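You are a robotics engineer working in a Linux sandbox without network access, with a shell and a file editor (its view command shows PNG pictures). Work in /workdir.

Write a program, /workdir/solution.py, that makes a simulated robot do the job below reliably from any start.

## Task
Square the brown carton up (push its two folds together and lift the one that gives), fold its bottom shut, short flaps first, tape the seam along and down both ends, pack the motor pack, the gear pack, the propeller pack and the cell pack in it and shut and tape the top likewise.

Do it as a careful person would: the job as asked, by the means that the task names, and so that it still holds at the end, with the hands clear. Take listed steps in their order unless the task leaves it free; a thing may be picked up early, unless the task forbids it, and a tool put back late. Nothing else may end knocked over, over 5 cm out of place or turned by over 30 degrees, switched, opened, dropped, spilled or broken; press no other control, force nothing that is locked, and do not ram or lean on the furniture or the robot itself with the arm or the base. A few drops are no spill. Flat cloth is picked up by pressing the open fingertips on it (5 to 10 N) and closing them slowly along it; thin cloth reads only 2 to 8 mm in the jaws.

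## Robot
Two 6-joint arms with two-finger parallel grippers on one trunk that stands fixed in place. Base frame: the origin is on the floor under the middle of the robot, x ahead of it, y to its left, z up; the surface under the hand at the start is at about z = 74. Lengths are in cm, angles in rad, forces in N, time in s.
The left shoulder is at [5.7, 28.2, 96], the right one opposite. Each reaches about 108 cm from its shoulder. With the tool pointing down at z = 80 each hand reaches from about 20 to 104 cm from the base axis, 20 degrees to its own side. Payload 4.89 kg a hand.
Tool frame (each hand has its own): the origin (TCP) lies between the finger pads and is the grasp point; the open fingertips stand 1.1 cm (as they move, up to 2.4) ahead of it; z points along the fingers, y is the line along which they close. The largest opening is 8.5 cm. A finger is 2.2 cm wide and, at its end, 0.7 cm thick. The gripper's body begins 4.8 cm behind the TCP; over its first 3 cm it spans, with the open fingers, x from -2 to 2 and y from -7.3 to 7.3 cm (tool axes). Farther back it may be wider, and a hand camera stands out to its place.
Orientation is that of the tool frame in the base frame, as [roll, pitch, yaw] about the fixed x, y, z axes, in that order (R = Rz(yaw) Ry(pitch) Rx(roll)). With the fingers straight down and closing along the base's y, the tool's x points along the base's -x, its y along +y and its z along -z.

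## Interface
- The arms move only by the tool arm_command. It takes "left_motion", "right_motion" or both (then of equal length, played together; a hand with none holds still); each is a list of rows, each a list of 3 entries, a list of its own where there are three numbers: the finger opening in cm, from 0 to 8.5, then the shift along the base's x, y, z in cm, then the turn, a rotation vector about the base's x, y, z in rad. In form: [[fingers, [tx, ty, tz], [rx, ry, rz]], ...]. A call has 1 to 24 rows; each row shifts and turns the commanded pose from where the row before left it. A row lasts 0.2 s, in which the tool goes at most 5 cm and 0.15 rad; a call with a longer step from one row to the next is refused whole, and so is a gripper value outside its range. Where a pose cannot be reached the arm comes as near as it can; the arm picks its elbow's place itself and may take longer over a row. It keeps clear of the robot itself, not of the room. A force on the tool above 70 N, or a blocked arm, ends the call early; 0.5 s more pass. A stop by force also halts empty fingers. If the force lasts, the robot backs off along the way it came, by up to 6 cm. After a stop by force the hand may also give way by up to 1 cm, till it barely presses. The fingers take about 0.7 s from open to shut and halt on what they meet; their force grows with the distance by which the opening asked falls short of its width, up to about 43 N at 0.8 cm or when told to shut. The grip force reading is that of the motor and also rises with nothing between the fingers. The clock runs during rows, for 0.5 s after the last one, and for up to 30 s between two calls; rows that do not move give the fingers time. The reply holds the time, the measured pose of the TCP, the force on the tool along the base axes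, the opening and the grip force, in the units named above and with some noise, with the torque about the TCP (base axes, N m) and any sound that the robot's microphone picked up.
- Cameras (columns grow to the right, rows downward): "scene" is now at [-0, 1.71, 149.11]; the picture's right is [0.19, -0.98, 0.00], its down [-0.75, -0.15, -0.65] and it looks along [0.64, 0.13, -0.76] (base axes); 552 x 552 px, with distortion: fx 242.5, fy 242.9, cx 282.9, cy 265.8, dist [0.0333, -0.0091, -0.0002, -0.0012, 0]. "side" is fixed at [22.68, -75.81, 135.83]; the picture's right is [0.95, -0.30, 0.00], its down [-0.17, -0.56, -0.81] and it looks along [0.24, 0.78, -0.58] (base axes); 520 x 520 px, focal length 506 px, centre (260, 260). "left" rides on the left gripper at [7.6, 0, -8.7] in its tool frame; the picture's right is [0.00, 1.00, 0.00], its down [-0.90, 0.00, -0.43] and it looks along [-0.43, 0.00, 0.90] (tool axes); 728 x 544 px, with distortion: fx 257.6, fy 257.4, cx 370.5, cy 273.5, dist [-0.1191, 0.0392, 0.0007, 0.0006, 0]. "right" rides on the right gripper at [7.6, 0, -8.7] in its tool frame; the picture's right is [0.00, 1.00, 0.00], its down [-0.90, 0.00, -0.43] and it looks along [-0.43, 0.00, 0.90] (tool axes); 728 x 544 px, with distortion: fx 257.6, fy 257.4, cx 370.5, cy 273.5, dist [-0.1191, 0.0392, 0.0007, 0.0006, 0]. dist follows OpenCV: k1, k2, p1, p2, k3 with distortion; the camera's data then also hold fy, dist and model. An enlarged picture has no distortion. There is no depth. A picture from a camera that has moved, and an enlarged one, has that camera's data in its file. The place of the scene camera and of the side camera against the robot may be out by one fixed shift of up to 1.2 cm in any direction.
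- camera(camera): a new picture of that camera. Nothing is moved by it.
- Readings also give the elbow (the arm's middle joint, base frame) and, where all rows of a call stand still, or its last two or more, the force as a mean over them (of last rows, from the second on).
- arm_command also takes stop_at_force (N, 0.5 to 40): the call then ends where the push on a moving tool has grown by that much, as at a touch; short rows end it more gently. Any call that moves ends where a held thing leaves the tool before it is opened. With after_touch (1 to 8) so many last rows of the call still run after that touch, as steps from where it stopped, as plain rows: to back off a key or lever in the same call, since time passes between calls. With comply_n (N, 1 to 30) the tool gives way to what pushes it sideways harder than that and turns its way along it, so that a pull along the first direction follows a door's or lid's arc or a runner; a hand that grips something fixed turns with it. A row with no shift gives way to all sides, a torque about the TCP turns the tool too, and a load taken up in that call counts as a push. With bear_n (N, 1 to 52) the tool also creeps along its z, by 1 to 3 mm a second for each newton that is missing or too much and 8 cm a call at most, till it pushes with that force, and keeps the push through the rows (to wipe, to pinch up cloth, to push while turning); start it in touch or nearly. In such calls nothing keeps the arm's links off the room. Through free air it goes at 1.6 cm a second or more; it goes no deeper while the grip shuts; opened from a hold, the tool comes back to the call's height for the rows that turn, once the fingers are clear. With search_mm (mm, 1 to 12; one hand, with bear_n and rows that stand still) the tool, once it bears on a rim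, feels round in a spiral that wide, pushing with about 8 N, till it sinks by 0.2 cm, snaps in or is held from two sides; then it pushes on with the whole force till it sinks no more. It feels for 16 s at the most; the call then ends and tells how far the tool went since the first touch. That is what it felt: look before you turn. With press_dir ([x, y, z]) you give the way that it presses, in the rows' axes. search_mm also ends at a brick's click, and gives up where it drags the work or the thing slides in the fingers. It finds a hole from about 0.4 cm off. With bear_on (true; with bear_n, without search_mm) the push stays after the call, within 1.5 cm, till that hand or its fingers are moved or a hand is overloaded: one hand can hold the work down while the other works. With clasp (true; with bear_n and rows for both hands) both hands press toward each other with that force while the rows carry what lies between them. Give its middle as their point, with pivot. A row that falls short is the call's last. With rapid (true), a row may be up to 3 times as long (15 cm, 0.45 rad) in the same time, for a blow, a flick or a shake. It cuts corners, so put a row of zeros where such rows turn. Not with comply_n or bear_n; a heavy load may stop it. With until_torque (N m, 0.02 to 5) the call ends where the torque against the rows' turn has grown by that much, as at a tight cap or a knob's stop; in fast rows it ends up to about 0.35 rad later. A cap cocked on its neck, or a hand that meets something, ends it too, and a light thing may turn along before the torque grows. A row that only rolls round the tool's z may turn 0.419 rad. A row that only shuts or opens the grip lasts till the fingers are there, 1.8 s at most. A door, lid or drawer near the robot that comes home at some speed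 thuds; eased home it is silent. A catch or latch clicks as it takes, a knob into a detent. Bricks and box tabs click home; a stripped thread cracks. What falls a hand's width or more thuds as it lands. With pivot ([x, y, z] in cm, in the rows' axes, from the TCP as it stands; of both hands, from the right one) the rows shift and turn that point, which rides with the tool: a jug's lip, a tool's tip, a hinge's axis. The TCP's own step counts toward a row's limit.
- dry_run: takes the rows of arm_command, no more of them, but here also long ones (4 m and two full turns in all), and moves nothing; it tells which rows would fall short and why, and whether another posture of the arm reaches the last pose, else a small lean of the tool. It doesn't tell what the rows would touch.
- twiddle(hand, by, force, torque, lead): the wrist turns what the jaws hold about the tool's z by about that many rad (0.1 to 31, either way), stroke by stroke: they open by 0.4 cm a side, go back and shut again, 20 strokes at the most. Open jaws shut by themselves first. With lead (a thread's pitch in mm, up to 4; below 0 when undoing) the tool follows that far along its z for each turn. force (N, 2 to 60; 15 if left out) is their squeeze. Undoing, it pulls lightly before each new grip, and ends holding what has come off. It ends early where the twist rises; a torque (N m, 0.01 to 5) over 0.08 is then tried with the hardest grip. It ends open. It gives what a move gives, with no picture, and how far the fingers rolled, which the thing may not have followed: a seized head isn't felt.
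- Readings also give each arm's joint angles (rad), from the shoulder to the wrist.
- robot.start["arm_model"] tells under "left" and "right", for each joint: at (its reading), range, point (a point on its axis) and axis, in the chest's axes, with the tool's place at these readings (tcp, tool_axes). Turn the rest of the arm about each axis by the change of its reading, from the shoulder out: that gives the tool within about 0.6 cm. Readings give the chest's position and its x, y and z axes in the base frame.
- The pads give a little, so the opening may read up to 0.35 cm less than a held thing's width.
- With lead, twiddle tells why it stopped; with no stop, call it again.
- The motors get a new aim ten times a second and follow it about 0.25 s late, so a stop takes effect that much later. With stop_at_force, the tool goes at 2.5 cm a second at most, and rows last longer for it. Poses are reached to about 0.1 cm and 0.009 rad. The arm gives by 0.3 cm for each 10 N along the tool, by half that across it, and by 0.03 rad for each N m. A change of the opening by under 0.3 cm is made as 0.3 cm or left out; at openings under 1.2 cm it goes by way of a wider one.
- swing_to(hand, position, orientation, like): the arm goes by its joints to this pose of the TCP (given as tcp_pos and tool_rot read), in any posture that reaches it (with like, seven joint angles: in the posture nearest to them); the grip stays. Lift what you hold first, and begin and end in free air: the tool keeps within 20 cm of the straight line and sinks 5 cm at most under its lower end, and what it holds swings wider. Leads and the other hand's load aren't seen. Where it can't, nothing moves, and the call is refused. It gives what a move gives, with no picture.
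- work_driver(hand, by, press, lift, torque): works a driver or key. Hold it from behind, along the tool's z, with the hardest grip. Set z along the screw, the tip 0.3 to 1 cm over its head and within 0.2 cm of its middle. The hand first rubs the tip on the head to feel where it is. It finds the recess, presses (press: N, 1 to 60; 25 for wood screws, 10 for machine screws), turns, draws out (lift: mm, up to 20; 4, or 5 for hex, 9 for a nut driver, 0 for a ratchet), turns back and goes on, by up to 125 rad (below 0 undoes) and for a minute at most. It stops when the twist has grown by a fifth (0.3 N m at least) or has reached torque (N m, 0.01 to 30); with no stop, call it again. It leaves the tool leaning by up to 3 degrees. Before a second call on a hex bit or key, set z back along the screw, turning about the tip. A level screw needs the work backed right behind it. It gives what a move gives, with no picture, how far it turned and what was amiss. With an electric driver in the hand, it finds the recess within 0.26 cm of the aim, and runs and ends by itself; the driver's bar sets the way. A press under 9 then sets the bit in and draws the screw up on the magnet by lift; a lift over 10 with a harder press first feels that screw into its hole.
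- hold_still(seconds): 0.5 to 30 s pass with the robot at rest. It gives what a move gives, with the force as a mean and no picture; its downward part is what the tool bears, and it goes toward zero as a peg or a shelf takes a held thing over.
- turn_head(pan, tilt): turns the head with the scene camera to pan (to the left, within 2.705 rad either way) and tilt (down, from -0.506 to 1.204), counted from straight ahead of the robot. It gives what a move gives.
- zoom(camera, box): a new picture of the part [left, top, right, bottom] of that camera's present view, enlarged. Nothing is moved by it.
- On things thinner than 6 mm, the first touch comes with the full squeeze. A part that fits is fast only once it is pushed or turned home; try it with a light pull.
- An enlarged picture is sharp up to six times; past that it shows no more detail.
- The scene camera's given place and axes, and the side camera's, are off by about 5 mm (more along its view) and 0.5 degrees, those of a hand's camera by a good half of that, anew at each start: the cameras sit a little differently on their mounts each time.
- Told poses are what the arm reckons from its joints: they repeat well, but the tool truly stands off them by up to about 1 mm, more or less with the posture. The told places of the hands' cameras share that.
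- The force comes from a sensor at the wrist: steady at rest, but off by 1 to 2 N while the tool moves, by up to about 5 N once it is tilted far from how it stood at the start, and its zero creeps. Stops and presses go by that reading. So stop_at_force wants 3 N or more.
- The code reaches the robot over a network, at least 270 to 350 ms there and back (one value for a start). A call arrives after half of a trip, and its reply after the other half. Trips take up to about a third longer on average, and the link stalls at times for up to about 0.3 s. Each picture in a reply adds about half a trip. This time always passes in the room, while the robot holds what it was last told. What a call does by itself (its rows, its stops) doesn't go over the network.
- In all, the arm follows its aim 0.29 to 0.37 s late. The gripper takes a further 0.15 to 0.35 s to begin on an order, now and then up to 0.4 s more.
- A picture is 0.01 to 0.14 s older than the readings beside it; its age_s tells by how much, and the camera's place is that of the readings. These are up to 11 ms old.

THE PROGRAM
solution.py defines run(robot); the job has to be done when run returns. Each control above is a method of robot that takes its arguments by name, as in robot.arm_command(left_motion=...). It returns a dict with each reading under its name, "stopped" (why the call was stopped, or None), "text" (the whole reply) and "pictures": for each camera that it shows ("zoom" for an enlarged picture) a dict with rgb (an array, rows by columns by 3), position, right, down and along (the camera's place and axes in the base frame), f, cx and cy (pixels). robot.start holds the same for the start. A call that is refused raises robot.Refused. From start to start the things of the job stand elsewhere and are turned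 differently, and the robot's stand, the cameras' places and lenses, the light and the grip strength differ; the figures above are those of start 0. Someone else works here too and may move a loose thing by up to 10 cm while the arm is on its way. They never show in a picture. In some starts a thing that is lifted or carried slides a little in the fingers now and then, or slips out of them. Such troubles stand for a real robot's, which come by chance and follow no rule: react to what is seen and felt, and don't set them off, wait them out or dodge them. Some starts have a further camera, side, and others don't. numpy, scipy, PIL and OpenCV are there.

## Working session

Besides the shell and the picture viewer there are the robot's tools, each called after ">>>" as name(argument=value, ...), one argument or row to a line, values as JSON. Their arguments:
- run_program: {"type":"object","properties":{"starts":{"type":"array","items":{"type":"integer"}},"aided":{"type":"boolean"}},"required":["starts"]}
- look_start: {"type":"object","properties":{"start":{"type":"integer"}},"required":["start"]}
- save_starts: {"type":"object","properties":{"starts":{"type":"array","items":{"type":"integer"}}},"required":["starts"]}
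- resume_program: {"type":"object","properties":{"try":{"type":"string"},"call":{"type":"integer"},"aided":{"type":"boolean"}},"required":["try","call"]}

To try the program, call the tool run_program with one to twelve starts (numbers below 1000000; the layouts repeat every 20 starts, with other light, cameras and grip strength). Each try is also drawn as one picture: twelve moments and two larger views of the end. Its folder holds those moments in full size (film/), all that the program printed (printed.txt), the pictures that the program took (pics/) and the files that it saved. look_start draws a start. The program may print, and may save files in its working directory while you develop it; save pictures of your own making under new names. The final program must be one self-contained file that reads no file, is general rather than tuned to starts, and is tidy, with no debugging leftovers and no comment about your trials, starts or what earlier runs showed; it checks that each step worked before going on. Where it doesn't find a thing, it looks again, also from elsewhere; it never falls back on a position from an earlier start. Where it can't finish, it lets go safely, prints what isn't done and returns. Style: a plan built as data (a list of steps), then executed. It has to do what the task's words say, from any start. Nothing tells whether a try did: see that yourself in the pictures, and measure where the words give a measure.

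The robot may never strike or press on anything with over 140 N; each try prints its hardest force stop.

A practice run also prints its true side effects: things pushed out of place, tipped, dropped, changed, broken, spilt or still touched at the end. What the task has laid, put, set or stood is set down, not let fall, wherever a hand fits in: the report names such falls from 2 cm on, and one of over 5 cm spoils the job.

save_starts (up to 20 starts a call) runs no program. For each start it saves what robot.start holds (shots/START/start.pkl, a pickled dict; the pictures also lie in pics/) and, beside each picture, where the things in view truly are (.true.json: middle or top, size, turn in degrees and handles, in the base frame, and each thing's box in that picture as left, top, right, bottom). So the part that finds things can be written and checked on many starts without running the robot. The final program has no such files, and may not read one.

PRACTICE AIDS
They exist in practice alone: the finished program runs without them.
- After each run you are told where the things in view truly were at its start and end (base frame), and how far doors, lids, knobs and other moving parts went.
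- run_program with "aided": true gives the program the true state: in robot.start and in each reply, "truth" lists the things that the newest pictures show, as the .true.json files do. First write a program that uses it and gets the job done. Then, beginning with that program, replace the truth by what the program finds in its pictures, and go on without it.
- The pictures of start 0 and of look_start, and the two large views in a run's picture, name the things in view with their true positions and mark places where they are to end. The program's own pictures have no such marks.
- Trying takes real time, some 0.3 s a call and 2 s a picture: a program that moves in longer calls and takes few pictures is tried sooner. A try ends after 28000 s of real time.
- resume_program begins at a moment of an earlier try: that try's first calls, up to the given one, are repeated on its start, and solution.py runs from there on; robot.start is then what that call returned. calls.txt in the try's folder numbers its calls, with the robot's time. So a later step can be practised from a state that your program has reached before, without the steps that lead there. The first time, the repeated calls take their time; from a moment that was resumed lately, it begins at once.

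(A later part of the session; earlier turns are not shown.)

```bash
cd /workdir; cut -c1-200 runs/079_start106/printed.txt | grep -v "^ *$" | head -130
```

```text
#10 have the tape gun at hand while holding the bottom @93 241s
  94 246s travel:443 r18 l[3.0 0.7 10.3] R[0.7 -0.4 0.2]w8.51
  95 fallen tape gun views 1 reach 14 [44.6 -49.2 77.8] up [0.4 -0.9 -0.1] fit 0.40
  96 255s travel:443 r18 l[3.3 0.7 10.3] R[0.1 -0.0 0.1]w8.51
  98 262s travel:443 r24 l[2.9 1.0 10.3] R[0.3 -0.3 0.2]w8.51
  99 266s travel:443 r16 l[3.0 0.9 10.6] R[0.4 -0.6 0.3]w8.51
  100 fallen tape gun views 2 reach 4 [44.5 -48.8 78.0] up [0.4 -0.9 -0.2] fit 0.24
  100 search_for tape gun [46.8 -48.6 -63.2] fit 0.02
  search taping_grasp [  8.  -0. -28.] room -4.2 at 2
  101 283s travel:443 r12 l[2.3 -0.1 10.2] R[0.5 0.0 0.2]w8.51
  102 see_thing tape gun [44.9 -49.4 -58.4] fit 0.23
  103 285s travel:443 r1 l[2.9 0.7 10.2] R[0.0 0.4 0.4]w8.51
  104 288s take:tape gun r11 l[3.2 0.8 10.4] R[0.7 -0.6 0.2]w5.99
  105 291s take:tape gun r10 l[1.5 -0.1 3.9] R[1.2 0.2 0.5]w5.99 STOP row 8 (right hand): the force on the tool changed
  LAST  103 285s travel:443 r1 l[2.9 0.7 10.2] R[0.0 0.4 0.4]w8.51
  LAST  104 288s take:tape gun r11 l[3.2 0.8 10.4] R[0.7 -0.6 0.2]w5.99
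  LAST  105 291s take:tape gun r10 l[1.5 -0.1 3.9] R[1.2 0.2 0.5]w5.99 STOP row 8 (right hand): the force on the tool changed
  LAST ready_gun:1897 move_gun:1878 take:1528
  107 snap 
Could not have the tape gun at hand while holding the bottom: the fingers met something on their way to the tape gun.
  108 294s withdraw:2079 r1 L[2.1 0.1 4.0]w8.51 r[1.2 0.4 0.7]
  109 296s withdraw:2079 r1 l[2.3 0.0 3.8] R[1.2 0.2 0.9]w7.53
  110 298s withdraw:2080 r8 L[2.1 0.1 -2.2]w8.48 R[0.4 0.5 0.4]w7.53
#6 have the carton in its place for the bottom @110 298s
#7 have the tape gun at hand for the bottom @110 298s
  111 304s travel:443 r24 L[-0.5 0.9 -0.9]w8.48 r[0.1 0.1 0.0]
  112 305s travel:443 r1 L[0.4 1.4 0.0]w8.48 r[0.7 0.2 -0.1]
  113 311s travel:443 r24 l[-0.0 1.1 -0.5] R[0.3 -0.5 0.0]w8.51
  114 314s travel:443 r8 l[0.3 1.0 -0.6] R[0.0 0.3 0.7]w8.51
  115 fallen tape gun views 1 reach 14 [44.6 -49.1 77.5] up [0.4 -0.9 -0.1] fit 0.40
  116 321s travel:443 r14 l[0.5 1.0 -1.1] R[-0.5 -0.4 0.2]w8.51
  118 327s travel:443 r24 l[0.5 1.6 -0.8] R[-0.3 -0.8 0.3]w8.51
  119 331s travel:443 r15 l[0.6 1.5 -1.3] R[0.2 -1.1 0.6]w8.51
  120 fallen tape gun views 2 reach 4 [44.8 -48.8 77.1] up [0.4 -0.9 0.0] fit 0.38
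  120 search_for tape gun [46.0 -46.5 -54.6] fit 0.02
  search taping_grasp [ 25.  -1. -22.] room -3.4 at 2
  121 340s travel:443 r1 L[0.4 1.0 -1.5]w8.48 r[0.4 -1.1 0.4]
  122 357s travel:443 r24 l[0.2 0.5 -1.6] R[1.2 -0.6 0.2]w8.51
  123 362s travel:443 r20 l[0.4 0.7 -1.2] R[1.3 -0.7 0.1]w8.51
  124 see_thing tape gun [44.5 -49.1 -57.0] fit 0.23
  125 365s travel:443 r1 l[0.2 0.7 -1.0] R[0.8 -0.3 0.3]w8.51
  126 368s take:tape gun r11 l[0.2 0.8 -1.2] R[0.8 -0.7 0.4]w5.99
  127 371s take:tape gun r10 l[0.1 0.6 -1.3] R[0.9 -0.0 1.0]w5.99
  128 373s take:tape gun r1 l[0.1 0.8 -1.2] R[0.2 0.8 3.5]w4.68
  LAST  126 368s take:tape gun r11 l[0.2 0.8 -1.2] R[0.8 -0.7 0.4]w5.99
  LAST  127 371s take:tape gun r10 l[0.1 0.6 -1.3] R[0.9 -0.0 1.0]w5.99
  LAST  128 373s take:tape gun r1 l[0.1 0.8 -1.2] R[0.2 0.8 3.5]w4.68
  LAST ready_gun:1897 move_gun:1878 take:1531
  129 snap 
Could not have the tape gun at hand for the bottom: the fingers did not close on the tape gun.
  130 375s withdraw:2079 r1 L[0.0 0.4 -1.3]w8.48 r[0.2 -0.6 0.7]
  131 376s withdraw:2079 r1 l[0.6 0.9 -1.1] R[0.7 -0.2 0.6]w6.24
  132 379s withdraw:2080 r8 L[0.0 0.0 -1.2]w8.48 R[0.9 0.1 -0.5]w6.24
#7 have the tape gun at hand for the bottom @132 379s
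  133 381s travel:443 r7 L[0.3 0.8 -0.6]w8.48 r[0.8 -0.2 -0.2]
  134 386s travel:443 r18 l[0.5 0.8 -1.0] R[0.3 -1.0 1.1]w8.51
  135 fallen tape gun views 1 reach 14 [45.1 -48.7 77.5] up [0.4 -0.9 -0.1] fit 0.40
  136 395s travel:443 r15 l[0.3 0.5 -1.1] R[-1.0 -1.3 0.5]w8.51
  138 401s travel:443 r24 l[0.5 0.3 -0.8] R[-0.7 -1.4 0.2]w8.51
  139 405s travel:443 r15 l[0.2 0.3 -1.3] R[-0.4 -0.7 0.7]w8.51
  140 fallen tape gun views 2 reach 4 [45.3 -48.4 77.1] up [0.4 -0.9 0.0] fit 0.38
  140 search_for tape gun [46.8 -46.1 -53.4] fit 0.02
  search taping_grasp [ 28.   1. -18.] room -3.7 at 2
  141 413s travel:443 r1 L[-0.5 0.4 -1.1]w8.48 r[-0.4 -0.7 0.7]
  142 428s travel:443 r24 l[-0.1 0.7 -0.7] R[0.8 -0.7 0.4]w8.51
  143 433s travel:443 r20 l[-0.2 1.1 -0.6] R[0.3 -0.5 0.1]w8.51
  144 see_thing tape gun [45.1 -48.7 -58.7] fit 0.23
  145 435s travel:443 r1 l[0.0 0.9 -0.6] R[1.0 -0.7 0.2]w8.51
  146 438s take:tape gun r10 l[-0.1 0.7 -0.6] R[-0.0 -1.1 0.5]w6.05
  147 441s take:tape gun r10 l[0.0 0.8 -0.5] R[0.4 -0.0 0.9]w6.05
  148 444s take:tape gun r1 l[-0.1 0.9 -0.8] R[0.9 -0.6 0.5]w4.68
  LAST  146 438s take:tape gun r10 l[-0.1 0.7 -0.6] R[-0.0 -1.1 0.5]w6.05
  LAST  147 441s take:tape gun r10 l[0.0 0.8 -0.5] R[0.4 -0.0 0.9]w6.05
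  LAST  148 444s take:tape gun r1 l[-0.1 0.9 -0.8] R[0.9 -0.6 0.5]w4.68
  LAST ready_gun:1897 move_gun:1878 take:1531
  149 snap 
Could not have the tape gun at hand for the bottom: the fingers did not close on the tape gun.
  150 445s withdraw:2079 r1 L[-0.2 0.7 -0.6]w8.48 r[0.3 -0.5 0.9]
  151 447s withdraw:2079 r1 l[-0.2 0.7 -0.8] R[0.5 -0.6 0.0]w6.24
  152 450s withdraw:2080 r8 L[0.1 0.7 -1.4]w8.48 R[0.7 -0.1 0.5]w6.24
#7 have the tape gun at hand for the bottom @152 450s
  153 452s travel:443 r7 L[0.5 0.7 -0.8]w8.48 r[0.7 -0.1 0.3]
  154 457s travel:443 r19 l[0.8 0.4 -0.7] R[-0.6 -0.6 0.8]w8.51
  155 fallen tape gun views 1 reach 14 [45.5 -48.4 77.4] up [0.4 -0.9 -0.0] fit 0.39
  156 465s travel:443 r15 l[-0.0 1.0 -1.2] R[-0.7 -1.4 0.9]w8.51
  158 471s travel:443 r24 l[-0.1 0.8 -1.3] R[-0.6 -1.3 0.6]w8.51
  159 475s travel:443 r15 l[-0.2 0.7 -1.0] R[-0.8 -1.3 0.4]w8.51
  160 fallen tape gun views 2 reach 4 [45.7 -48.2 77.1] up [0.4 -0.9 0.0] fit 0.37
  160 search_for tape gun [47.5 -46.0 -55.3] fit 0.02
  search taping_grasp [ 28.   1. -22.] room -4.2 at 2
  161 484s travel:443 r1 L[-0.4 0.7 -1.2]w8.48 r[-0.7 -1.0 0.2]
  162 501s travel:443 r24 l[-0.4 0.8 -0.7] R[0.1 -0.4 0.7]w8.51
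  163 506s travel:443 r20 l[-0.6 0.9 -1.0] R[0.4 -0.2 0.4]w8.51
  164 see_thing tape gun [45.6 -48.3 -61.1] fit 0.22
  165 508s travel:443 r1 l[-0.2 0.7 -1.1] R[0.6 -0.6 1.0]w8.51
  166 511s take:tape gun r11 l[-0.2 0.5 -1.0] R[0.4 -0.3 0.5]w6.05
  167 514s take:tape gun r10 l[-0.4 0.5 -1.0] R[0.5 -0.5 0.9]w6.05
  168 517s take:tape gun r1 l[-0.4 0.5 -1.1] R[0.4 -1.0 0.9]w4.68
  LAST  166 511s take:tape gun r11 l[-0.2 0.5 -1.0] R[0.4 -0.3 0.5]w6.05
  LAST  167 514s take:tape gun r10 l[-0.4 0.5 -1.0] R[0.5 -0.5 0.9]w6.05
  LAST  168 517s take:tape gun r1 l[-0.4 0.5 -1.1] R[0.4 -1.0 0.9]w4.68
  LAST ready_gun:1897 move_gun:1878 take:1531
  169 snap 
Could not have the tape gun at hand for the bottom: the fingers did not close on the tape gun.
  170 518s withdraw:2079 r1 L[-0.2 0.7 -0.9]w8.48 r[0.8 -0.7 1.2]
  171 520s withdraw:2079 r1 l[-0.3 0.4 -1.2] R[0.5 -0.5 1.2]w6.24
  172 523s withdraw:2080 r8 L[-0.4 1.1 -1.7]w8.48 R[0.2 -0.2 -0.3]w6.24
#7 have the tape gun at hand for the bottom @172 523s
  173 525s travel:443 r7 L[0.6 0.7 0.2]w8.48 r[0.6 -0.6 -0.4]
  174 530s travel:443 r20 l[0.3 0.3 -0.2] R[-0.7 -1.3 0.2]w8.51
  175 fallen tape gun views 1 reach 14 [46.2 -48.1 77.3] up [0.4 -0.9 -0.0] fit 0.39
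  176 539s travel:443 r14 l[0.2 1.0 -1.4] R[-0.2 -0.9 0.7]w8.51
  178 545s travel:443 r24 l[0.2 0.8 -1.4] R[-0.5 -1.0 0.5]w8.51
  179 549s travel:443 r14 l[-0.0 0.5 -1.2] R[-0.5 -1.0 0.2]w8.51
  180 fallen tape gun views 2 reach 4 [46.4 -47.8 77.1] up [0.4 -0.9 0.0] fit 0.37
  180 search_for tape gun [47.9 -45.6 -54.0] fit 0.01
  search taping_grasp [ 10.   0. -19.] room -3.2 at 2
  181 557s travel:443 r1 L[-0.1 0.7 -1.1]w8.48 r[0.1 -0.9 0.2]
  182 574s travel:443 r24 l[-0.1 0.9 -1.1] R[0.6 -0.1 0.0]w8.51
  183 579s travel:443 r20 l[-0.6 1.5 -0.7] R[0.2 -0.9 0.5]w8.51
  184 see_thing tape gun [46.3 -47.9 -63.2] fit 0.23
  185 581s travel:443 r1 l[-0.5 1.0 -0.4] R[0.3 -0.7 0.1]w8.51
  186 584s take:tape gun r10 l[-0.5 1.1 -0.7] R[0.9 -0.8 0.3]w5.99
  187 587s take:tape gun r10 l[-0.2 1.2 -0.7] R[0.4 -1.0 0.4]w5.99
  188 589s take:tape gun r1 l[-0.5 1.3 -0.9] R[0.8 0.1 0.7]w4.73
  LAST  186 584s take:tape gun r10 l[-0.5 1.1 -0.7] R[0.9 -0.8 0.3]w5.99
  LAST  187 587s take:tape gun r10 l[-0.2 1.2 -0.7] R[0.4 -1.0 0.4]w5.99
  LAST  188 589s take:tape gun r1 l[-0.5 1.3 -0.9] R[0.8 0.1 0.7]w4.73
  LAST ready_gun:1897 move_gun:1878 take:1531
  189 snap 
```

```bash
cd /workdir; cat src/b_sight.py
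```

```text
# ------------------------------------------------------------------ sight

DIRECTIONS = 12
COLOURS = ("brown", "other", "pale", "dark", "grey", "red", "orange", "green", "blue")
WOOD = vec(0.80, 0.68, 0.50)
AJAR = 0.5    # so much counts a pair of flaps that has been bent and has sprung back part way


def ramp(value, low, high):
    return np.clip((value - low) / (high - low), 0, 1)


def colour_maps(rgb):
    """How well each pixel fits each of COLOURS, with the table's wood as the reference colour."""
    hue, sat, value = cv2.split(cv2.cvtColor(rgb, cv2.COLOR_RGB2HSV))
    wood = (abs(hue - 33) < 14) & (abs(sat - 0.4) < 0.24) & (value > 0.45)
    if wood.mean() > 0.03:
        rgb = rgb * (WOOD / np.median(rgb[wood], 0)).astype(np.float32)
    hue, sat, value = cv2.split(cv2.cvtColor(rgb, cv2.COLOR_RGB2HSV))

    def near(middle, width):
        return ramp(abs((hue - middle + 180) % 360 - 180), width + 6, width)

    brown = near(34, 11) * ramp(sat, 0.18, 0.27) * ramp(sat, 0.72, 0.6) * ramp(value, 0.42, 0.56)
    lit = ramp(value, 0.12, 0.22)
    return [brown, 1 - brown, ramp(sat, 0.3, 0.18) * ramp(value, 0.55, 0.7), ramp(sat, 0.4, 0.25) * ramp(value, 0.7, 0.5),
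            ramp(sat, 0.36, 0.22) * lit, near(355, 15) * ramp(sat, 0.2, 0.45) * lit, near(27, 10) * ramp(sat, 0.52, 0.68) * lit,
            near(145, 32) * ramp(sat, 0.08, 0.3) * lit, near(218, 18) * ramp(sat, 0.2, 0.45) * lit]


def edge_maps(rgb):
    """The strength of edges, from 0 to 1, for each direction in which they may run."""
    shade = np.log(cv2.GaussianBlur(rgb, (0, 0), 1.0) + 0.06)
    shade += 1.5 * (shade - shade.mean(-1, keepdims=True))
    gx, gy = cv2.Sobel(shade, -1, 1, 0), cv2.Sobel(shade, -1, 0, 1)
    xx, xy, yy = dot(gx, gx), dot(gx, gy), dot(gy, gy)
    noise = 3 * np.median(np.sqrt(xx + yy)) + 0.05
    maps = []
    for angle in np.arange(DIRECTIONS) * 180 / DIRECTIONS:
        along = np.abs(xx * cos(angle) ** 2 + yy * sin(angle) ** 2 + xy * sin(2 * angle))
        strength = np.maximum(0, np.sqrt(np.abs(xx + yy - along)) - 1.5 * np.sqrt(along))
        maps.append(strength / (strength + noise))
    return maps


def gripper_hulls(pose, opening):
    """Corners of the parts of a gripper that stand in its own camera's view."""
    inner, tip = opening / 2 - 0.25, finger_reach(opening) + 0.3
    finger = [(x, inner + y, tip - z) for x in (-1.4, 1.4) for y, z in ((0, 0), (1.2, 0), (0, 4.6), (2.6, 4.6))]
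    links = [(x, y, z) for x in (-2.2, 2.2)
             for y, z in ((inner, tip - 4), (inner + 2.6, tip - 4.6), (7.2, -7), (7.2, -9), (0.3, -8))]
    body = [(x, y, z) for x in (-3.9, 3.9) for y in (-3.9, 3.9) for z in (-5.3, -10)]
    return [carried(pose, np.array(part) * (1, side, 1)) for part in (finger, links, body) for side in (1, -1)]


class View:
    """A picture without distortion, and what may be read from it beside the robot's balls and hulls."""

    def __init__(self, picture, balls=(), hulls=()):
        self.position = np.array(picture["position"], float)
        self.axes = np.array([picture[name] for name in ("right", "down", "along")], float)
        self.f, self.cx, self.cy = picture["f"], picture["cx"], picture["cy"]
        rgb = np.ascontiguousarray(picture["rgb"])
        if picture.get("dist") is not None:
            ideal, real = (np.array([[self.f, 0, self.cx], [0, fy, self.cy], [0, 0, 1]])
                           for fy in (self.f, picture.get("fy", self.f)))
            rgb = cv2.undistort(rgb, real, np.array(picture["dist"], float), None, ideal)
        self.rgb = rgb.astype(np.float32) / 255
        self.filled = cv2.erode((rgb.max(-1) > 0).astype(np.uint8), np.ones((5, 5)), borderValue=0)
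        self.open = self.filled.copy()
        for points in hulls:
            cv2.fillConvexPoly(self.open, cv2.convexHull(self.pixels(points).astype(np.int32)), 0)
        for *centre, radius in balls:
            right, down, depth = self.axes @ (centre - self.position)
            if depth > 2 * radius:
                middle = int(self.cx + self.f * right / depth), int(self.cy + self.f * down / depth)
                cv2.circle(self.open, middle, int(self.f * radius / depth), 0, -1)
        self.edges, self.colours = edge_maps(self.rgb), colour_maps(self.rgb)

    def pixels(self, points):
        local = (points - self.position) @ self.axes.T
        return self.f * local[..., :2] / np.maximum(local[..., 2:], 1) + (self.cx, self.cy)

    def shades(self, points):
        """At each point, how much more red than blue there is and the log of the brightness; NaN out of view."""
        red, green, blue = cv2.split(cv2.blur(self.rgb, (3, 3)))
        u, v = self.pixels(points).astype(np.float32).T[:, None]
        return np.array([cv2.remap(np.where(self.open, shade, np.float32("nan")), u, v, cv2.INTER_NEAREST, borderValue=math.nan)[0]
                         for shade in ((red - blue) / (red + blue + 0.05), np.log(red + green + blue + 0.1))])

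    def sheet(self, slack):
        """All maps, one below the other, widened by so many pixels. What is usual counts as zero."""
        edges, colours = self.edges, self.colours
        if slack >= 1:
            kernel = np.ones((2 * int(slack) + 1,) * 2)
            edges = [cv2.GaussianBlur(cv2.dilate(m, kernel), (0, 0), slack / 2) for m in edges]
            colours = [cv2.GaussianBlur(m, (0, 0), slack / 2) for m in colours]
        wide = (int(30 + 8 * slack),) * 2
        return np.vstack([1.5 * (m - cv2.blur(m, wide)) - 0.1 for m in edges] + [m - 0.5 for m in colours]).astype(np.float32)


class Look:
    """How a thing looks: marks on its edges and coloured patches, in its own frame, true within the slack."""

    def __init__(self, slack=0.0, by_area=False):
        self.marks, self.slack, self.by_area = np.zeros((0, 14), np.float32), slack, by_area

    @property
    def points(self):
        return self.marks[:, :3]

    def add(self, points, tangents, faces, kind, weight):
        rows = np.zeros((len(points), 14), np.float32)
        rows[:, :3], rows[:, 3:6], rows[:, 6:12], rows[:, 12], rows[:, 13] = \
            points, tangents, np.ravel(faces), kind, weight / len(points)
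        self.marks = np.vstack([self.marks, rows])
        return self

    def line(self, start, end, weight=1.0, faces=(Z, Z), count=8):
        start, end = vec(*start), vec(*end)
        points = start + np.outer((np.arange(count) + 0.5) / count, end - start)
        return self.add(points, unit(end - start), faces, -1, weight)

    def outline(self, corners, weight=1.0, count=8):
        for start, end in zip(corners, corners[1:] + corners[:1]):
            self.line(start, end, weight, count=count)
        return self

    def circle(self, middle, radius, weight=1.0, face=Z):
        return self.add(ring(middle, radius), cross(Z, ring((0, 0, 0), 1)), (face, face), -1, weight)

    def box(self, length, width, bottom, top, x=0.0, rest=1.0, weight=1.0, count=8):
        """The edges of a box, of which the top ones weigh most. Each shows where one of its two faces does."""
        corners = [vec(*corner) + X * x for corner in corners_of(length, width, 0)]
        low, high, normals = Z * bottom, Z * top, [X, Y, -X, -Y]
        for i, normal in enumerate(normals):
            start, end = corners[i], corners[(i + 1) % 4]
            self.line(start + high, end + high, weight, (normal, Z), count)
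            self.line(start + low, end + low, rest, (normal, -Z), count)
            self.line(start + low, start + high, rest * min(1, (top - bottom) / width), (normal, normals[i - 1]), count)
        return self

    def placed(self, frame):
        self.marks[:, :12] = (self.marks[:, :12].reshape(-1, 3) @ frame[:3, :3].T).reshape(-1, 12)
        self.marks[:, :3] += frame[:3, 3]
        return self

    def patch(self, colour, points, weight=1.0, face=Z):
        return self.add(np.array(points, float), X, (face, face), COLOURS.index(colour), weight)

    def evidence(self, view, sheet, poses):
        """For each pose: how well the marks in view fit, and their weight."""
        turns, origins, axes = (part.astype(np.float32) for part in (poses[:, :3, :3], poses[:, :3, 3] - view.position, view.axes))
        points, tangents, face, other_face = np.split(self.marks[:, :12].T, 4)
        x, y, depth = (axes @ turns @ points + (origins @ axes.T)[:, :, None]).transpose(1, 0, 2)
        tx, ty, tz = (axes @ turns @ tangents).transpose(1, 0, 2)
        x, y = x / np.maximum(depth, 1), y / np.maximum(depth, 1)
        direction = np.rint(np.arctan2(ty - y * tz, tx - x * tz) * (DIRECTIONS / np.pi)).astype(np.int32) % DIRECTIONS
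        layer = np.where(self.marks[:, 12] < 0, direction, DIRECTIONS + self.marks[:, 12])
        height, width = view.open.shape
        u, v = np.clip(view.cx + view.f * x, 0, width - 1), np.clip(view.cy + view.f * y, 0, height - 1)
        eye = -(origins[:, None] @ turns)[:, 0]
        facing = np.maximum(*(eye @ normal - (points * normal).sum(0) for normal in (face, other_face))) / np.maximum(depth, 1)
        weights = self.marks[:, 13] * ((facing > 0.1) & (depth > 1) & (view.open[v.astype(np.int32), u.astype(np.int32)] > 0))
        if self.by_area:
            weights *= 3 * np.minimum(facing, 1)
        values = cv2.remap(sheet, u.astype(np.float32), (v + layer * height).astype(np.float32), cv2.INTER_LINEAR)
        return np.array([(values * weights).sum(1), weights.sum(1)])

    def rank(self, views, poses, slack, share):
        """The order of the poses by the evidence of all views, forgiving so many cm, and the fit of the first.

        A fit is above 0 for a likeness. It is less where not even this share of the marks is in view.
        """
        total = np.zeros((2, len(poses)))
        middle = carried(poses.mean(0), self.points.mean(0))
        for view in views:
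            sheet = view.sheet(min(max(slack, self.slack) * view.f / np.linalg.norm(middle - view.position), 20))
            for i in range(0, len(poses), 4000):
                total[:, i:i + 4000] += self.evidence(view, sheet, poses[i:i + 4000])
        order = np.argsort(-total[0])
        return order, total[0, order[0]] / max(total[1, order[0]], share * self.marks[:, 13].sum())

    def find(self, views, around, reach, swing, step, rise=0.0, share=0.5):
        """The best pose within a level reach, a rise and a swing about the vertical from another, and its fit."""
        radius = np.linalg.norm(self.marks[:, :2], axis=1).mean()
        cell = vec(step, step, step, min(15.0, math.degrees(step / radius)))
        counts = np.ceil(vec(reach, reach, rise, swing) / cell)
        spots = lattice(*counts) * cell
        for keep in (60, 30, 12, 6, 4, 3, 2, 1):
            poses = about(around[:3, 3], poses_at(spots)) @ around
            order, fit = self.rank(views, poses, cell[0] / 2, share)
            if cell[0] < 0.06 or keep == 1:
                return poses[order[0]], fit
            cell /= 2
            spots = np.unique((spots[order[:keep], None] + lattice(*2 * np.sign(counts)) * cell).reshape(-1, 4).round(4), axis=0)

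    def find_fallen(self, views, around, reach, rests, bodies):
        """The same for a thing that lies about as in one of its rests, turned any way, perhaps on something."""
        rng, middle = np.random.default_rng(0), self.points.mean(0)
        radius = np.linalg.norm(self.points - middle, axis=1).mean()
        spots = place(*around[:2], 0) @ poses_at(lattice(*np.ceil(vec(reach, reach, 0, 24) / 2)) * (2, 2, 0, 15))
        poses = np.concatenate([spots @ shift(z=0.2 - ((self.points - middle) @ rest[2, :3]).min()) @ rest @ shift(*-middle)
                                for rest in rests])
        for spread in 1.2 * 0.8 ** np.arange(14):
            free = distance_to(bodies, poses[:, :3, :3] @ middle + poses[:, :3, 3]) > 0.5
            poses = poses[free] if free.any() else poses
            order, fit = self.rank(views, poses, spread, 0.25)
            best = poses[order[:int(10 + 150 * spread ** 2)]]
            poses = np.repeat(best, 6000 // len(best), 0)
            centres = poses[:, :3, :3] @ middle
            turns = Rotation.from_rotvec(rng.normal(0, 0.7 * spread / radius, centres.shape))
            poses[:, :3, :3] = turns.as_matrix() @ poses[:, :3, :3]
            poses[:, :3, 3] += centres - turns.apply(centres) + rng.normal(0, 0.6 * spread, centres.shape)
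            lowest = (poses[:, 2, :3] @ self.points.T).min(1) + poses[:, 2, 3] - TABLE
            poses[:, 2, 3] -= np.where(lowest < spread + 0.2, lowest, 0)
            poses = np.concatenate([best, poses])
        return best[0], fit


def poses_at(spots):
    """Level poses from rows of x, y, z and yaw."""
    poses = np.tile(np.eye(4), (len(spots), 1, 1))
    poses[:, :3, :3], poses[:, :3, 3] = Rotation.from_rotvec(np.outer(spots[:, 3], Z), degrees=True).as_matrix(), spots[:, :3]
    return poses


def lattice(*counts):
    return np.stack(np.meshgrid(*(np.arange(-n, n + 1) for n in counts)), -1).reshape(-1, len(counts))


def ring(middle, radius, count=16):
    return vec(*middle) + radius * np.array([[cos(a), sin(a), 0] for a in np.arange(count) * 360 / count])


def grid(xs, ys, z):
    return [(x, y, z) for x in xs for y in ys]


def corners_of(length, width, z):
    return [(sx * length / 2, sy * width / 2, z) for sx, sy in ((1, -1), (1, 1), (-1, 1), (-1, -1))]


def fingertips_look(opening):
    """In the tool's frame, as the hand's own camera sees them."""
    look, tip, behind = Look(), finger_reach(opening) - 0.2, (-Z, -Z)
    for inner, outer in ((opening / 2, opening / 2 + 0.7), (-opening / 2, -opening / 2 - 0.7)):
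        look.line((1.1, inner, tip), (1.1, outer, tip), 1, behind, 4).line((1.1, outer, tip), (1.1, outer, tip - 1), 0.5, behind)
        look.line((-1.1, inner, tip), (1.1, inner, tip), 1, behind).line((-1.1, inner, tip), (-1.1, inner, tip - 3), 1, behind)
    return look


def flat_carton_look():
    """Its x points from the fold that gives to the fold that stays; the slots lie nearer to that one."""
    look = Look().line((18, -12, 0.7), (18, 12, 0.7), 1.5).line((-18, -12, 1.25), (-18, 12, 1.25), 1.5)
    for side in (1, -1):
        look.line((-18, side * 12.1, 1.25), (3, side * 12.1, 1.25)).line((3, side * 12, 1.25), (18, side * 12, 0.7))
        look.line((3, side * 5, 1.25), (3, side * 12, 1.25), count=4)
        look.line((-18, side * 4.4, 1.25), (3, side * 4.4, 1.25), 0.7).line((3, side * 4.1, 1.25), (18, side * 4.1, 0.7), 0.7)
    return look.patch("brown", grid((-16, -6, 6, 16), (-10, 0, 10), 1) + grid((-20, 20), (-10, 0, 10), 0), 4)


def carton_look(stages, bends):
    """With the bottom toward +y and the top toward -y. Each end has 0, 1 or 2 pairs of flaps folded.

    At an end with a pair AJAR, the short flaps, the first long one and the second have these bends.
    """
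    look = Look(0.1)
    for side in (1, -1):
        x, z = side * X, side * Z
        for other in (1, -1):
            look.line((side * 10.7, -4.4, other * 7.7), (side * 10.7, 4.4, other * 7.7), 1.2, (x, other * Z))
        for end, stage in zip((1, -1), stages):
            def short_edge(out, at, weight, face):
                look.line((side * out, end * at, -7), (side * out, end * at, 7), weight, (x, face))

            def long_edge(out, at, weight, face):
                look.line((-10.3, end * at, side * out), (10.3, end * at, side * out), weight, (z, face), 12)

            short, long = (bends[0], bends[1 if side == end else 2]) if stage % 1 else (0, 0)
            if stage < 1:
                out, at = 10.8 - 7.5 * sin(short), 4.2 + 7.5 * cos(short)
                short_edge(10.85, 4.2, 0.5, x)
                short_edge(out, at, 1, end * Y)
                for across in (7.15, -7.15):
                    look.line((side * 10.85, end * 4.5, across), (side * out, end * at, across), 0.6, (x, x), 5)
            else:
                short_edge(10.65, 4.4 + 0.15 * stage, 1, end * Y if stage == 2 else x)
            if stage < 2:
                out, at = 7.8 - 7.5 * sin(long), 4.55 + 7.5 * cos(long)
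                long_edge(7.85, 4.55, 0.6, z)
                long_edge(out, at, 1.3, end * Y)
                for along in (10.4, -10.4):
                    look.line((along, end * 4.8, side * 7.85), (along, end * at, side * out), 0.6, (z, z), 5)
            else:
                long_edge(7.75, 4.8, 1.5, end * Y)
                for across, weight in ((0.1, 0.5), (2.4, 0.6)):    # the seam, or the tape's edge
                    look.line((-10.3, end * 4.9, side * across), (10.3, end * 4.9, side * across), weight, (end * Y,) * 2, 12)
                look.patch("brown", [(side * 7, end * 4.9, across) for across in (-5.5, 5.5)], 0.6, end * Y)
        look.patch("brown", grid((-8, -3, 3, 8), (-3, 3), side * 7.85), 1, z)
    return look


def tray_look():
    look = Look().outline(corners_of(19, 25, 1.4))
    look.patch("dark", grid((-8.3, 8.3), (-11, -5, 0, 5, 11), 0.8) + grid((-4, 0, 4), (-11.5, 11.5), 0.8), 3)
    return look.patch("brown", grid((-12, 12), (-10, 0, 10), 0) + grid((-6, 6), (-15, 15), 0), 3)


def leaflet_look():
    """Its origin is the middle of its front edge, and its x points to its back."""
    look = Look().outline([(0, -21, 0), (0, 21, 0), (13.4, 21, 26.5), (13.4, -21, 26.5)])
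    look.patch("pale", [(13.4 * k, y, 26.5 * k) for k in (0.04, 0.44, 0.85) for y in (-20, -10, 0, 10, 20)], 3)
    return look.patch("brown", grid((-2,), (-18, -9, 0, 9, 18), 0), 2)


def table_look():
    """Its x points to its back."""
    look, along = Look().outline(corners_of(*TABLE_SIZE, 0), count=15), range(-60, 61, 10)
    look.patch("brown", grid((-38, -30), along, 0) + grid(range(-30, 31, 10), (68,), 0), 3)
    return look.patch("other", grid((-45, -49), along, 0), 1.5)


def gun_look():
    """Its origin lies under the handle, and its x points to the nose."""
    hub = (13.05, 2.65, 5.8)
    look = Look().circle(hub, 3.5, 2).circle(hub, 5.3).box(13, 2.2, 1.4, 4.4, 0.6, 0.5, 0.5)
    look.patch("blue", ring(hub, 2.4)).patch("orange", ring(hub, 4.5))
    return look.patch("blue", grid(np.linspace(-5, 5, 8), (0,), 3.5), 2)


def fallen_gun_look():
    """From any side. A bare metal plate hides most of the roll from below."""
    look, hub = gun_look(), vec(13.05, 2.65, 0)
    for face, out in ((Y, 1.1), (-Y, 1.1), (-Z, 1.5)):
        look.patch("blue", [vec(x, 0, 2.9) + face * out for x in np.linspace(-5, 5, 8)], 2, face)
    for face in ring((0, 0, 0), 1, 12):
        look.patch("orange", [hub + 5.3 * face + Z * z for z in (1.5, 3, 4.5)], 0.3, face)
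        look.add(hub + 5.3 * face + np.outer((0.5, 5.6), Z), cross(Z, face), (face, face), -1, 0.2)
    look.patch("blue", ring(hub + Z * 0.5, 2.6)[2:7], 0.8, -Z).patch("other", grid((7, 10, 13, 16), (-0.5, 2), 0), 1.5, -Z)
    for radius, first, last in ((3.5, 2, 7), (5.3, 0, 8)):
        look.add(ring(hub + Z * 0.5, radius)[first:last], cross(Z, ring((0, 0, 0), 1))[first:last], (-Z, -Z), -1, 0.8)
    plate = [vec(x, y, 0) for x, y in ((5.4, 4), (5.4, -1.3), (19, -3.1), (23.6, -4.4), (24.2, -3.4), (16.3, 3.9))]
    for start, end in zip(plate, plate[1:] + plate[:1]):
        look.line(start, end, np.linalg.norm(end - start) / 10, (-Z, unit(cross(end - start, Z))), 6)
    look.line((18.5, 3.2, 5.4), (21.5, -2.1, 5.4), 0.6).line((24.75, -3.35, 0.6), (24.75, -3.35, 5.4), 0.6, (Y, -Y))
    return look.circle((23.55, -3.35, 5.6), 1.2, 0.6)


def grasp_seen(view, tool, grasp):
    """The hand's pose in the frame of the gun that it holds, from the outline of the blue handle, and the fit.

    Since the given grasp, the gun may have slid along its handle and turned about the pads.
    """
    normals = unit(np.array([point for point in lattice(2, 2, 2) if abs(point).max() == 2], float))
    handle = np.sign(normals + 1e-9) * (6.15, 0.75, 1.15) + 0.35 * normals + (0.6, 0, 2.9)
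    red, _, blue = cv2.split(view.rgb)

    def grasp_at(slide, turn, aside):
        return shift(-slide, -aside) @ about(grasp[:3, 3], spin("y", -turn)) @ grasp

    def fit(seat, slopes):
        pixels = view.pixels(carried(tool @ np.linalg.inv(grasp_at(*seat)), handle))
        hull = cv2.convexHull(pixels.astype(np.float32))[:, 0]
        hull = np.vstack([hull, hull[:1]])
        gone = np.append(0, np.linalg.norm(np.diff(hull, axis=0), axis=1).cumsum())
        u, v = (np.interp(np.linspace(0, gone[-1], 161), gone, side).astype(np.float32) for side in hull.T)
        inward = unit(np.stack([-np.gradient(v), np.gradient(u)], -1))
        return np.tanh(dot(cv2.remap(slopes, u[None], v[None], cv2.INTER_LINEAR)[0], inward)).mean() * gone[-1] / 850

    cell = vec(0.2, 1.2, 0.1)
    seats = lattice(10, 8, 0) * cell + (0.8, 6, 0)
    for blur in (6, 3, 2, 1.5):
        blueness = cv2.GaussianBlur((blue - red) / (blue + red + 0.1), (0, 0), blur)
        slopes = np.dstack(np.gradient(blueness)[::-1]) * view.filled[..., None] * np.float32(blur / 0.06)
        fits = np.array([fit(seat, slopes) - 0.01 * abs(seat[0]) for seat in seats])
        best, cell = seats[np.argsort(-fits)[:3]], cell / 2
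        seats = np.unique((best[:, None] + lattice(2, 2, 2) * cell).reshape(-1, 3).round(4), axis=0)
    return grasp_at(*best[0, :2], 0), fits.max()


def pack_look(colour, size):
    """Its origin is its middle. White labels cover most of its top and of its long sides."""
    half = size / 2
    look = Look(by_area=True).box(*size[:2], -half[2], half[2], rest=1, count=6)
    for face in (X, -X, Y, -Y, Z, -Z):
        points = np.array([point for point in lattice(3, 3, 3) / 3 if point @ face == 1])
        inside = np.sort(abs(points))[:, 1] < 1 if face[1] or face[2] > 0 else np.zeros(len(points), bool)
        for kind, part in ((colour, points[~inside]), ("grey", points[inside & (abs(points[:, 1]) != 2 / 3)])):
            if len(part):
                look.patch(kind, part * (half - 0.15) + 0.15 * face, len(part) / (2 * half @ abs(face)) * 0.5, face)
    return look


GUN = "tape gun"
PACKS = {"motor pack": "red", "gear pack": "blue", "propeller pack": "green", "cell pack": "orange"}
SIZES = {"motor pack": vec(7.5, 4.8, 3.0), "gear pack": vec(8.5, 5.2, 2.6), "propeller pack": vec(8.0, 5.5, 2.4),
         "cell pack": vec(6.2, 5.2, 3.2), GUN: vec(13, 2.2, 3.4)}    # of the gun, its handle's
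LOOKS = {GUN: gun_look(), "tray": tray_look(), **{name: pack_look(colour, SIZES[name]) for name, colour in PACKS.items()}}
FALLEN_LOOKS = {**LOOKS, GUN: fallen_gun_look()}
PACK_RESTS = [shift(), shift(z=3), spin("x", 180), spin("x", 90), spin("y", 90)]
GUN_RESTS = [shift(), spin("x", 180), spin("y", -20) @ spin("x", -90), spin("y", -7) @ spin("x", 90)]
```

```bash
cd /workdir; f=runs/079_start106; ls $f/pics | grep png | tr '\n' ' '; cat dev/vis.py
```

```text
121_right.png 123_right.png 127_right.png 130_right.png 134_scene.png 135_zoom.png 144_right.png 146_right.png 150_right.png 155_right.png 160_zoom.png 167_right.png 169_right.png 173_right.png 178_right.png 183_zoom.png 190_right.png 192_right.png 195_right.png 201_right.png 206_zoom.png 213_right.png 215_right.png 218_right.png 223_right.png 228_zoom.png 234_right.png 237_right.png 240_right.png 244_right.png 249_zoom.png import sys,json,glob,pickle,time
for f in('a_core','b_sight','c_ways','d_job'): exec(open(f'/workdir/src/{f}.py').read())
np.set_printoptions(precision=2,suppress=True,linewidth=220)
def truth(s):
    T={}
    for f in glob.glob(f'/workdir/shots/{s}/pics/*.true.json'):
        d=json.load(open(f)); L=d if isinstance(d,list) else d.get('things',d)
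        for t in L: T[t['name']]=t
    return T
def true_spots(T):
    out={}
    for k,n,off,dy in(('brown carton','flat',(-7.5,0),180),('packing tray','tray',(0,0),0),('carton leaflet','leaflet',(-9.65,0),90),('blue tape gun','gun',(-9.45,-1.7),0),*[(p,p,(0,0),0) for p in PACKS]):
        if k in T: out[n]=spot_of(place(*T[k]['centre'][:2],T[k]['yaw']+dy)@shift(*off))
    return out
def draw(img,view,look,pose,col):
    for m in look.marks:
        u,v=view.pixels(carried(pose,m[:3])); cv2.circle(img,(int(round(u*16)),int(round(v*16))),14,col if m[12]<0 else (255,255,0),-1,cv2.LINE_AA,4)
def loadpic(f):
    c=json.load(open(f[:-4]+'.json')); c['rgb']=cv2.imread(f)[:,:,::-1].copy(); return c
def loadsee(f):
    d=pickle.load(open(f,'rb')); V=[]
    for p,b,h in d['views']: V.append(View(dict(p,rgb=cv2.imdecode(p['rgb'],1)),b,h))
    d['V']=V; return d
def overlay(V,look,poses,k=1.0):
    out=[]
    for v in V:
        img=(v.rgb*255*(0.5+0.5*v.open[...,None])).astype(np.uint8); img=cv2.resize(img,None,fx=k,fy=k,interpolation=cv2.INTER_CUBIC)
        for pose,col in zip(poses,((255,0,0),(0,0,255),(0,255,0))):
            if pose is None: continue
            eye=carried(np.linalg.inv(pose),v.position)
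            for m in look.marks:
                if max((eye-m[:3])@m[6:9],(eye-m[:3])@m[9:12])<0.1*np.linalg.norm(eye-m[:3]): continue
                u,w=(v.pixels(carried(pose,m[:3]))+0.5)*k-0.5; cv2.circle(img,(int(round(u*16)),int(round(w*16))),18,col if m[12]<0 else (255,255,0),-1,cv2.LINE_AA,4)
        out.append(img)
    return out
def save(imgs,cols=2,f='/workdir/pics/m.png'):
    H=max(i.shape[0] for i in imgs); W=max(i.shape[1] for i in imgs); rows=-(-len(imgs)//cols); M=np.zeros((H*rows,W*cols,3),np.uint8)
    for n,i in enumerate(imgs): M[n//cols*H:n//cols*H+i.shape[0],n%cols*W:n%cols*W+i.shape[1]]=i
    cv2.imwrite(f,M[:,:,::-1])
def calib(s):
    st=pickle.load(open(f'/workdir/shots/{s}/start.pkl','rb')); out={}
    for h in HANDS:
        pose=shift(*st[h+'_tcp_pos']); pose[:3,:3]=Rotation.from_euler('xyz',st[h+'_tool_rot']).as_matrix()
        v=View(st['pictures'][h]); p,fit=fingertips_look(8.5).find([v],pose,1.0,0,0.16,rise=1.2); out[h]=v.axes@(p[:3,3]-pose[:3,3])
    return out
def crops(V,L,p,r=127,k=1.7):
    out=[]
    for v,img in zip(V,overlay(V,L,[p],k)):
        x,y=(v.pixels(carried(p,L.marks[:,:3].mean(0)))*k).astype(int); x=int(np.clip(x,r,img.shape[1]-r)); y=int(np.clip(y,r,img.shape[0]-r)); out.append(img[y-r:y+r,x-r:x+r])
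    return out
```

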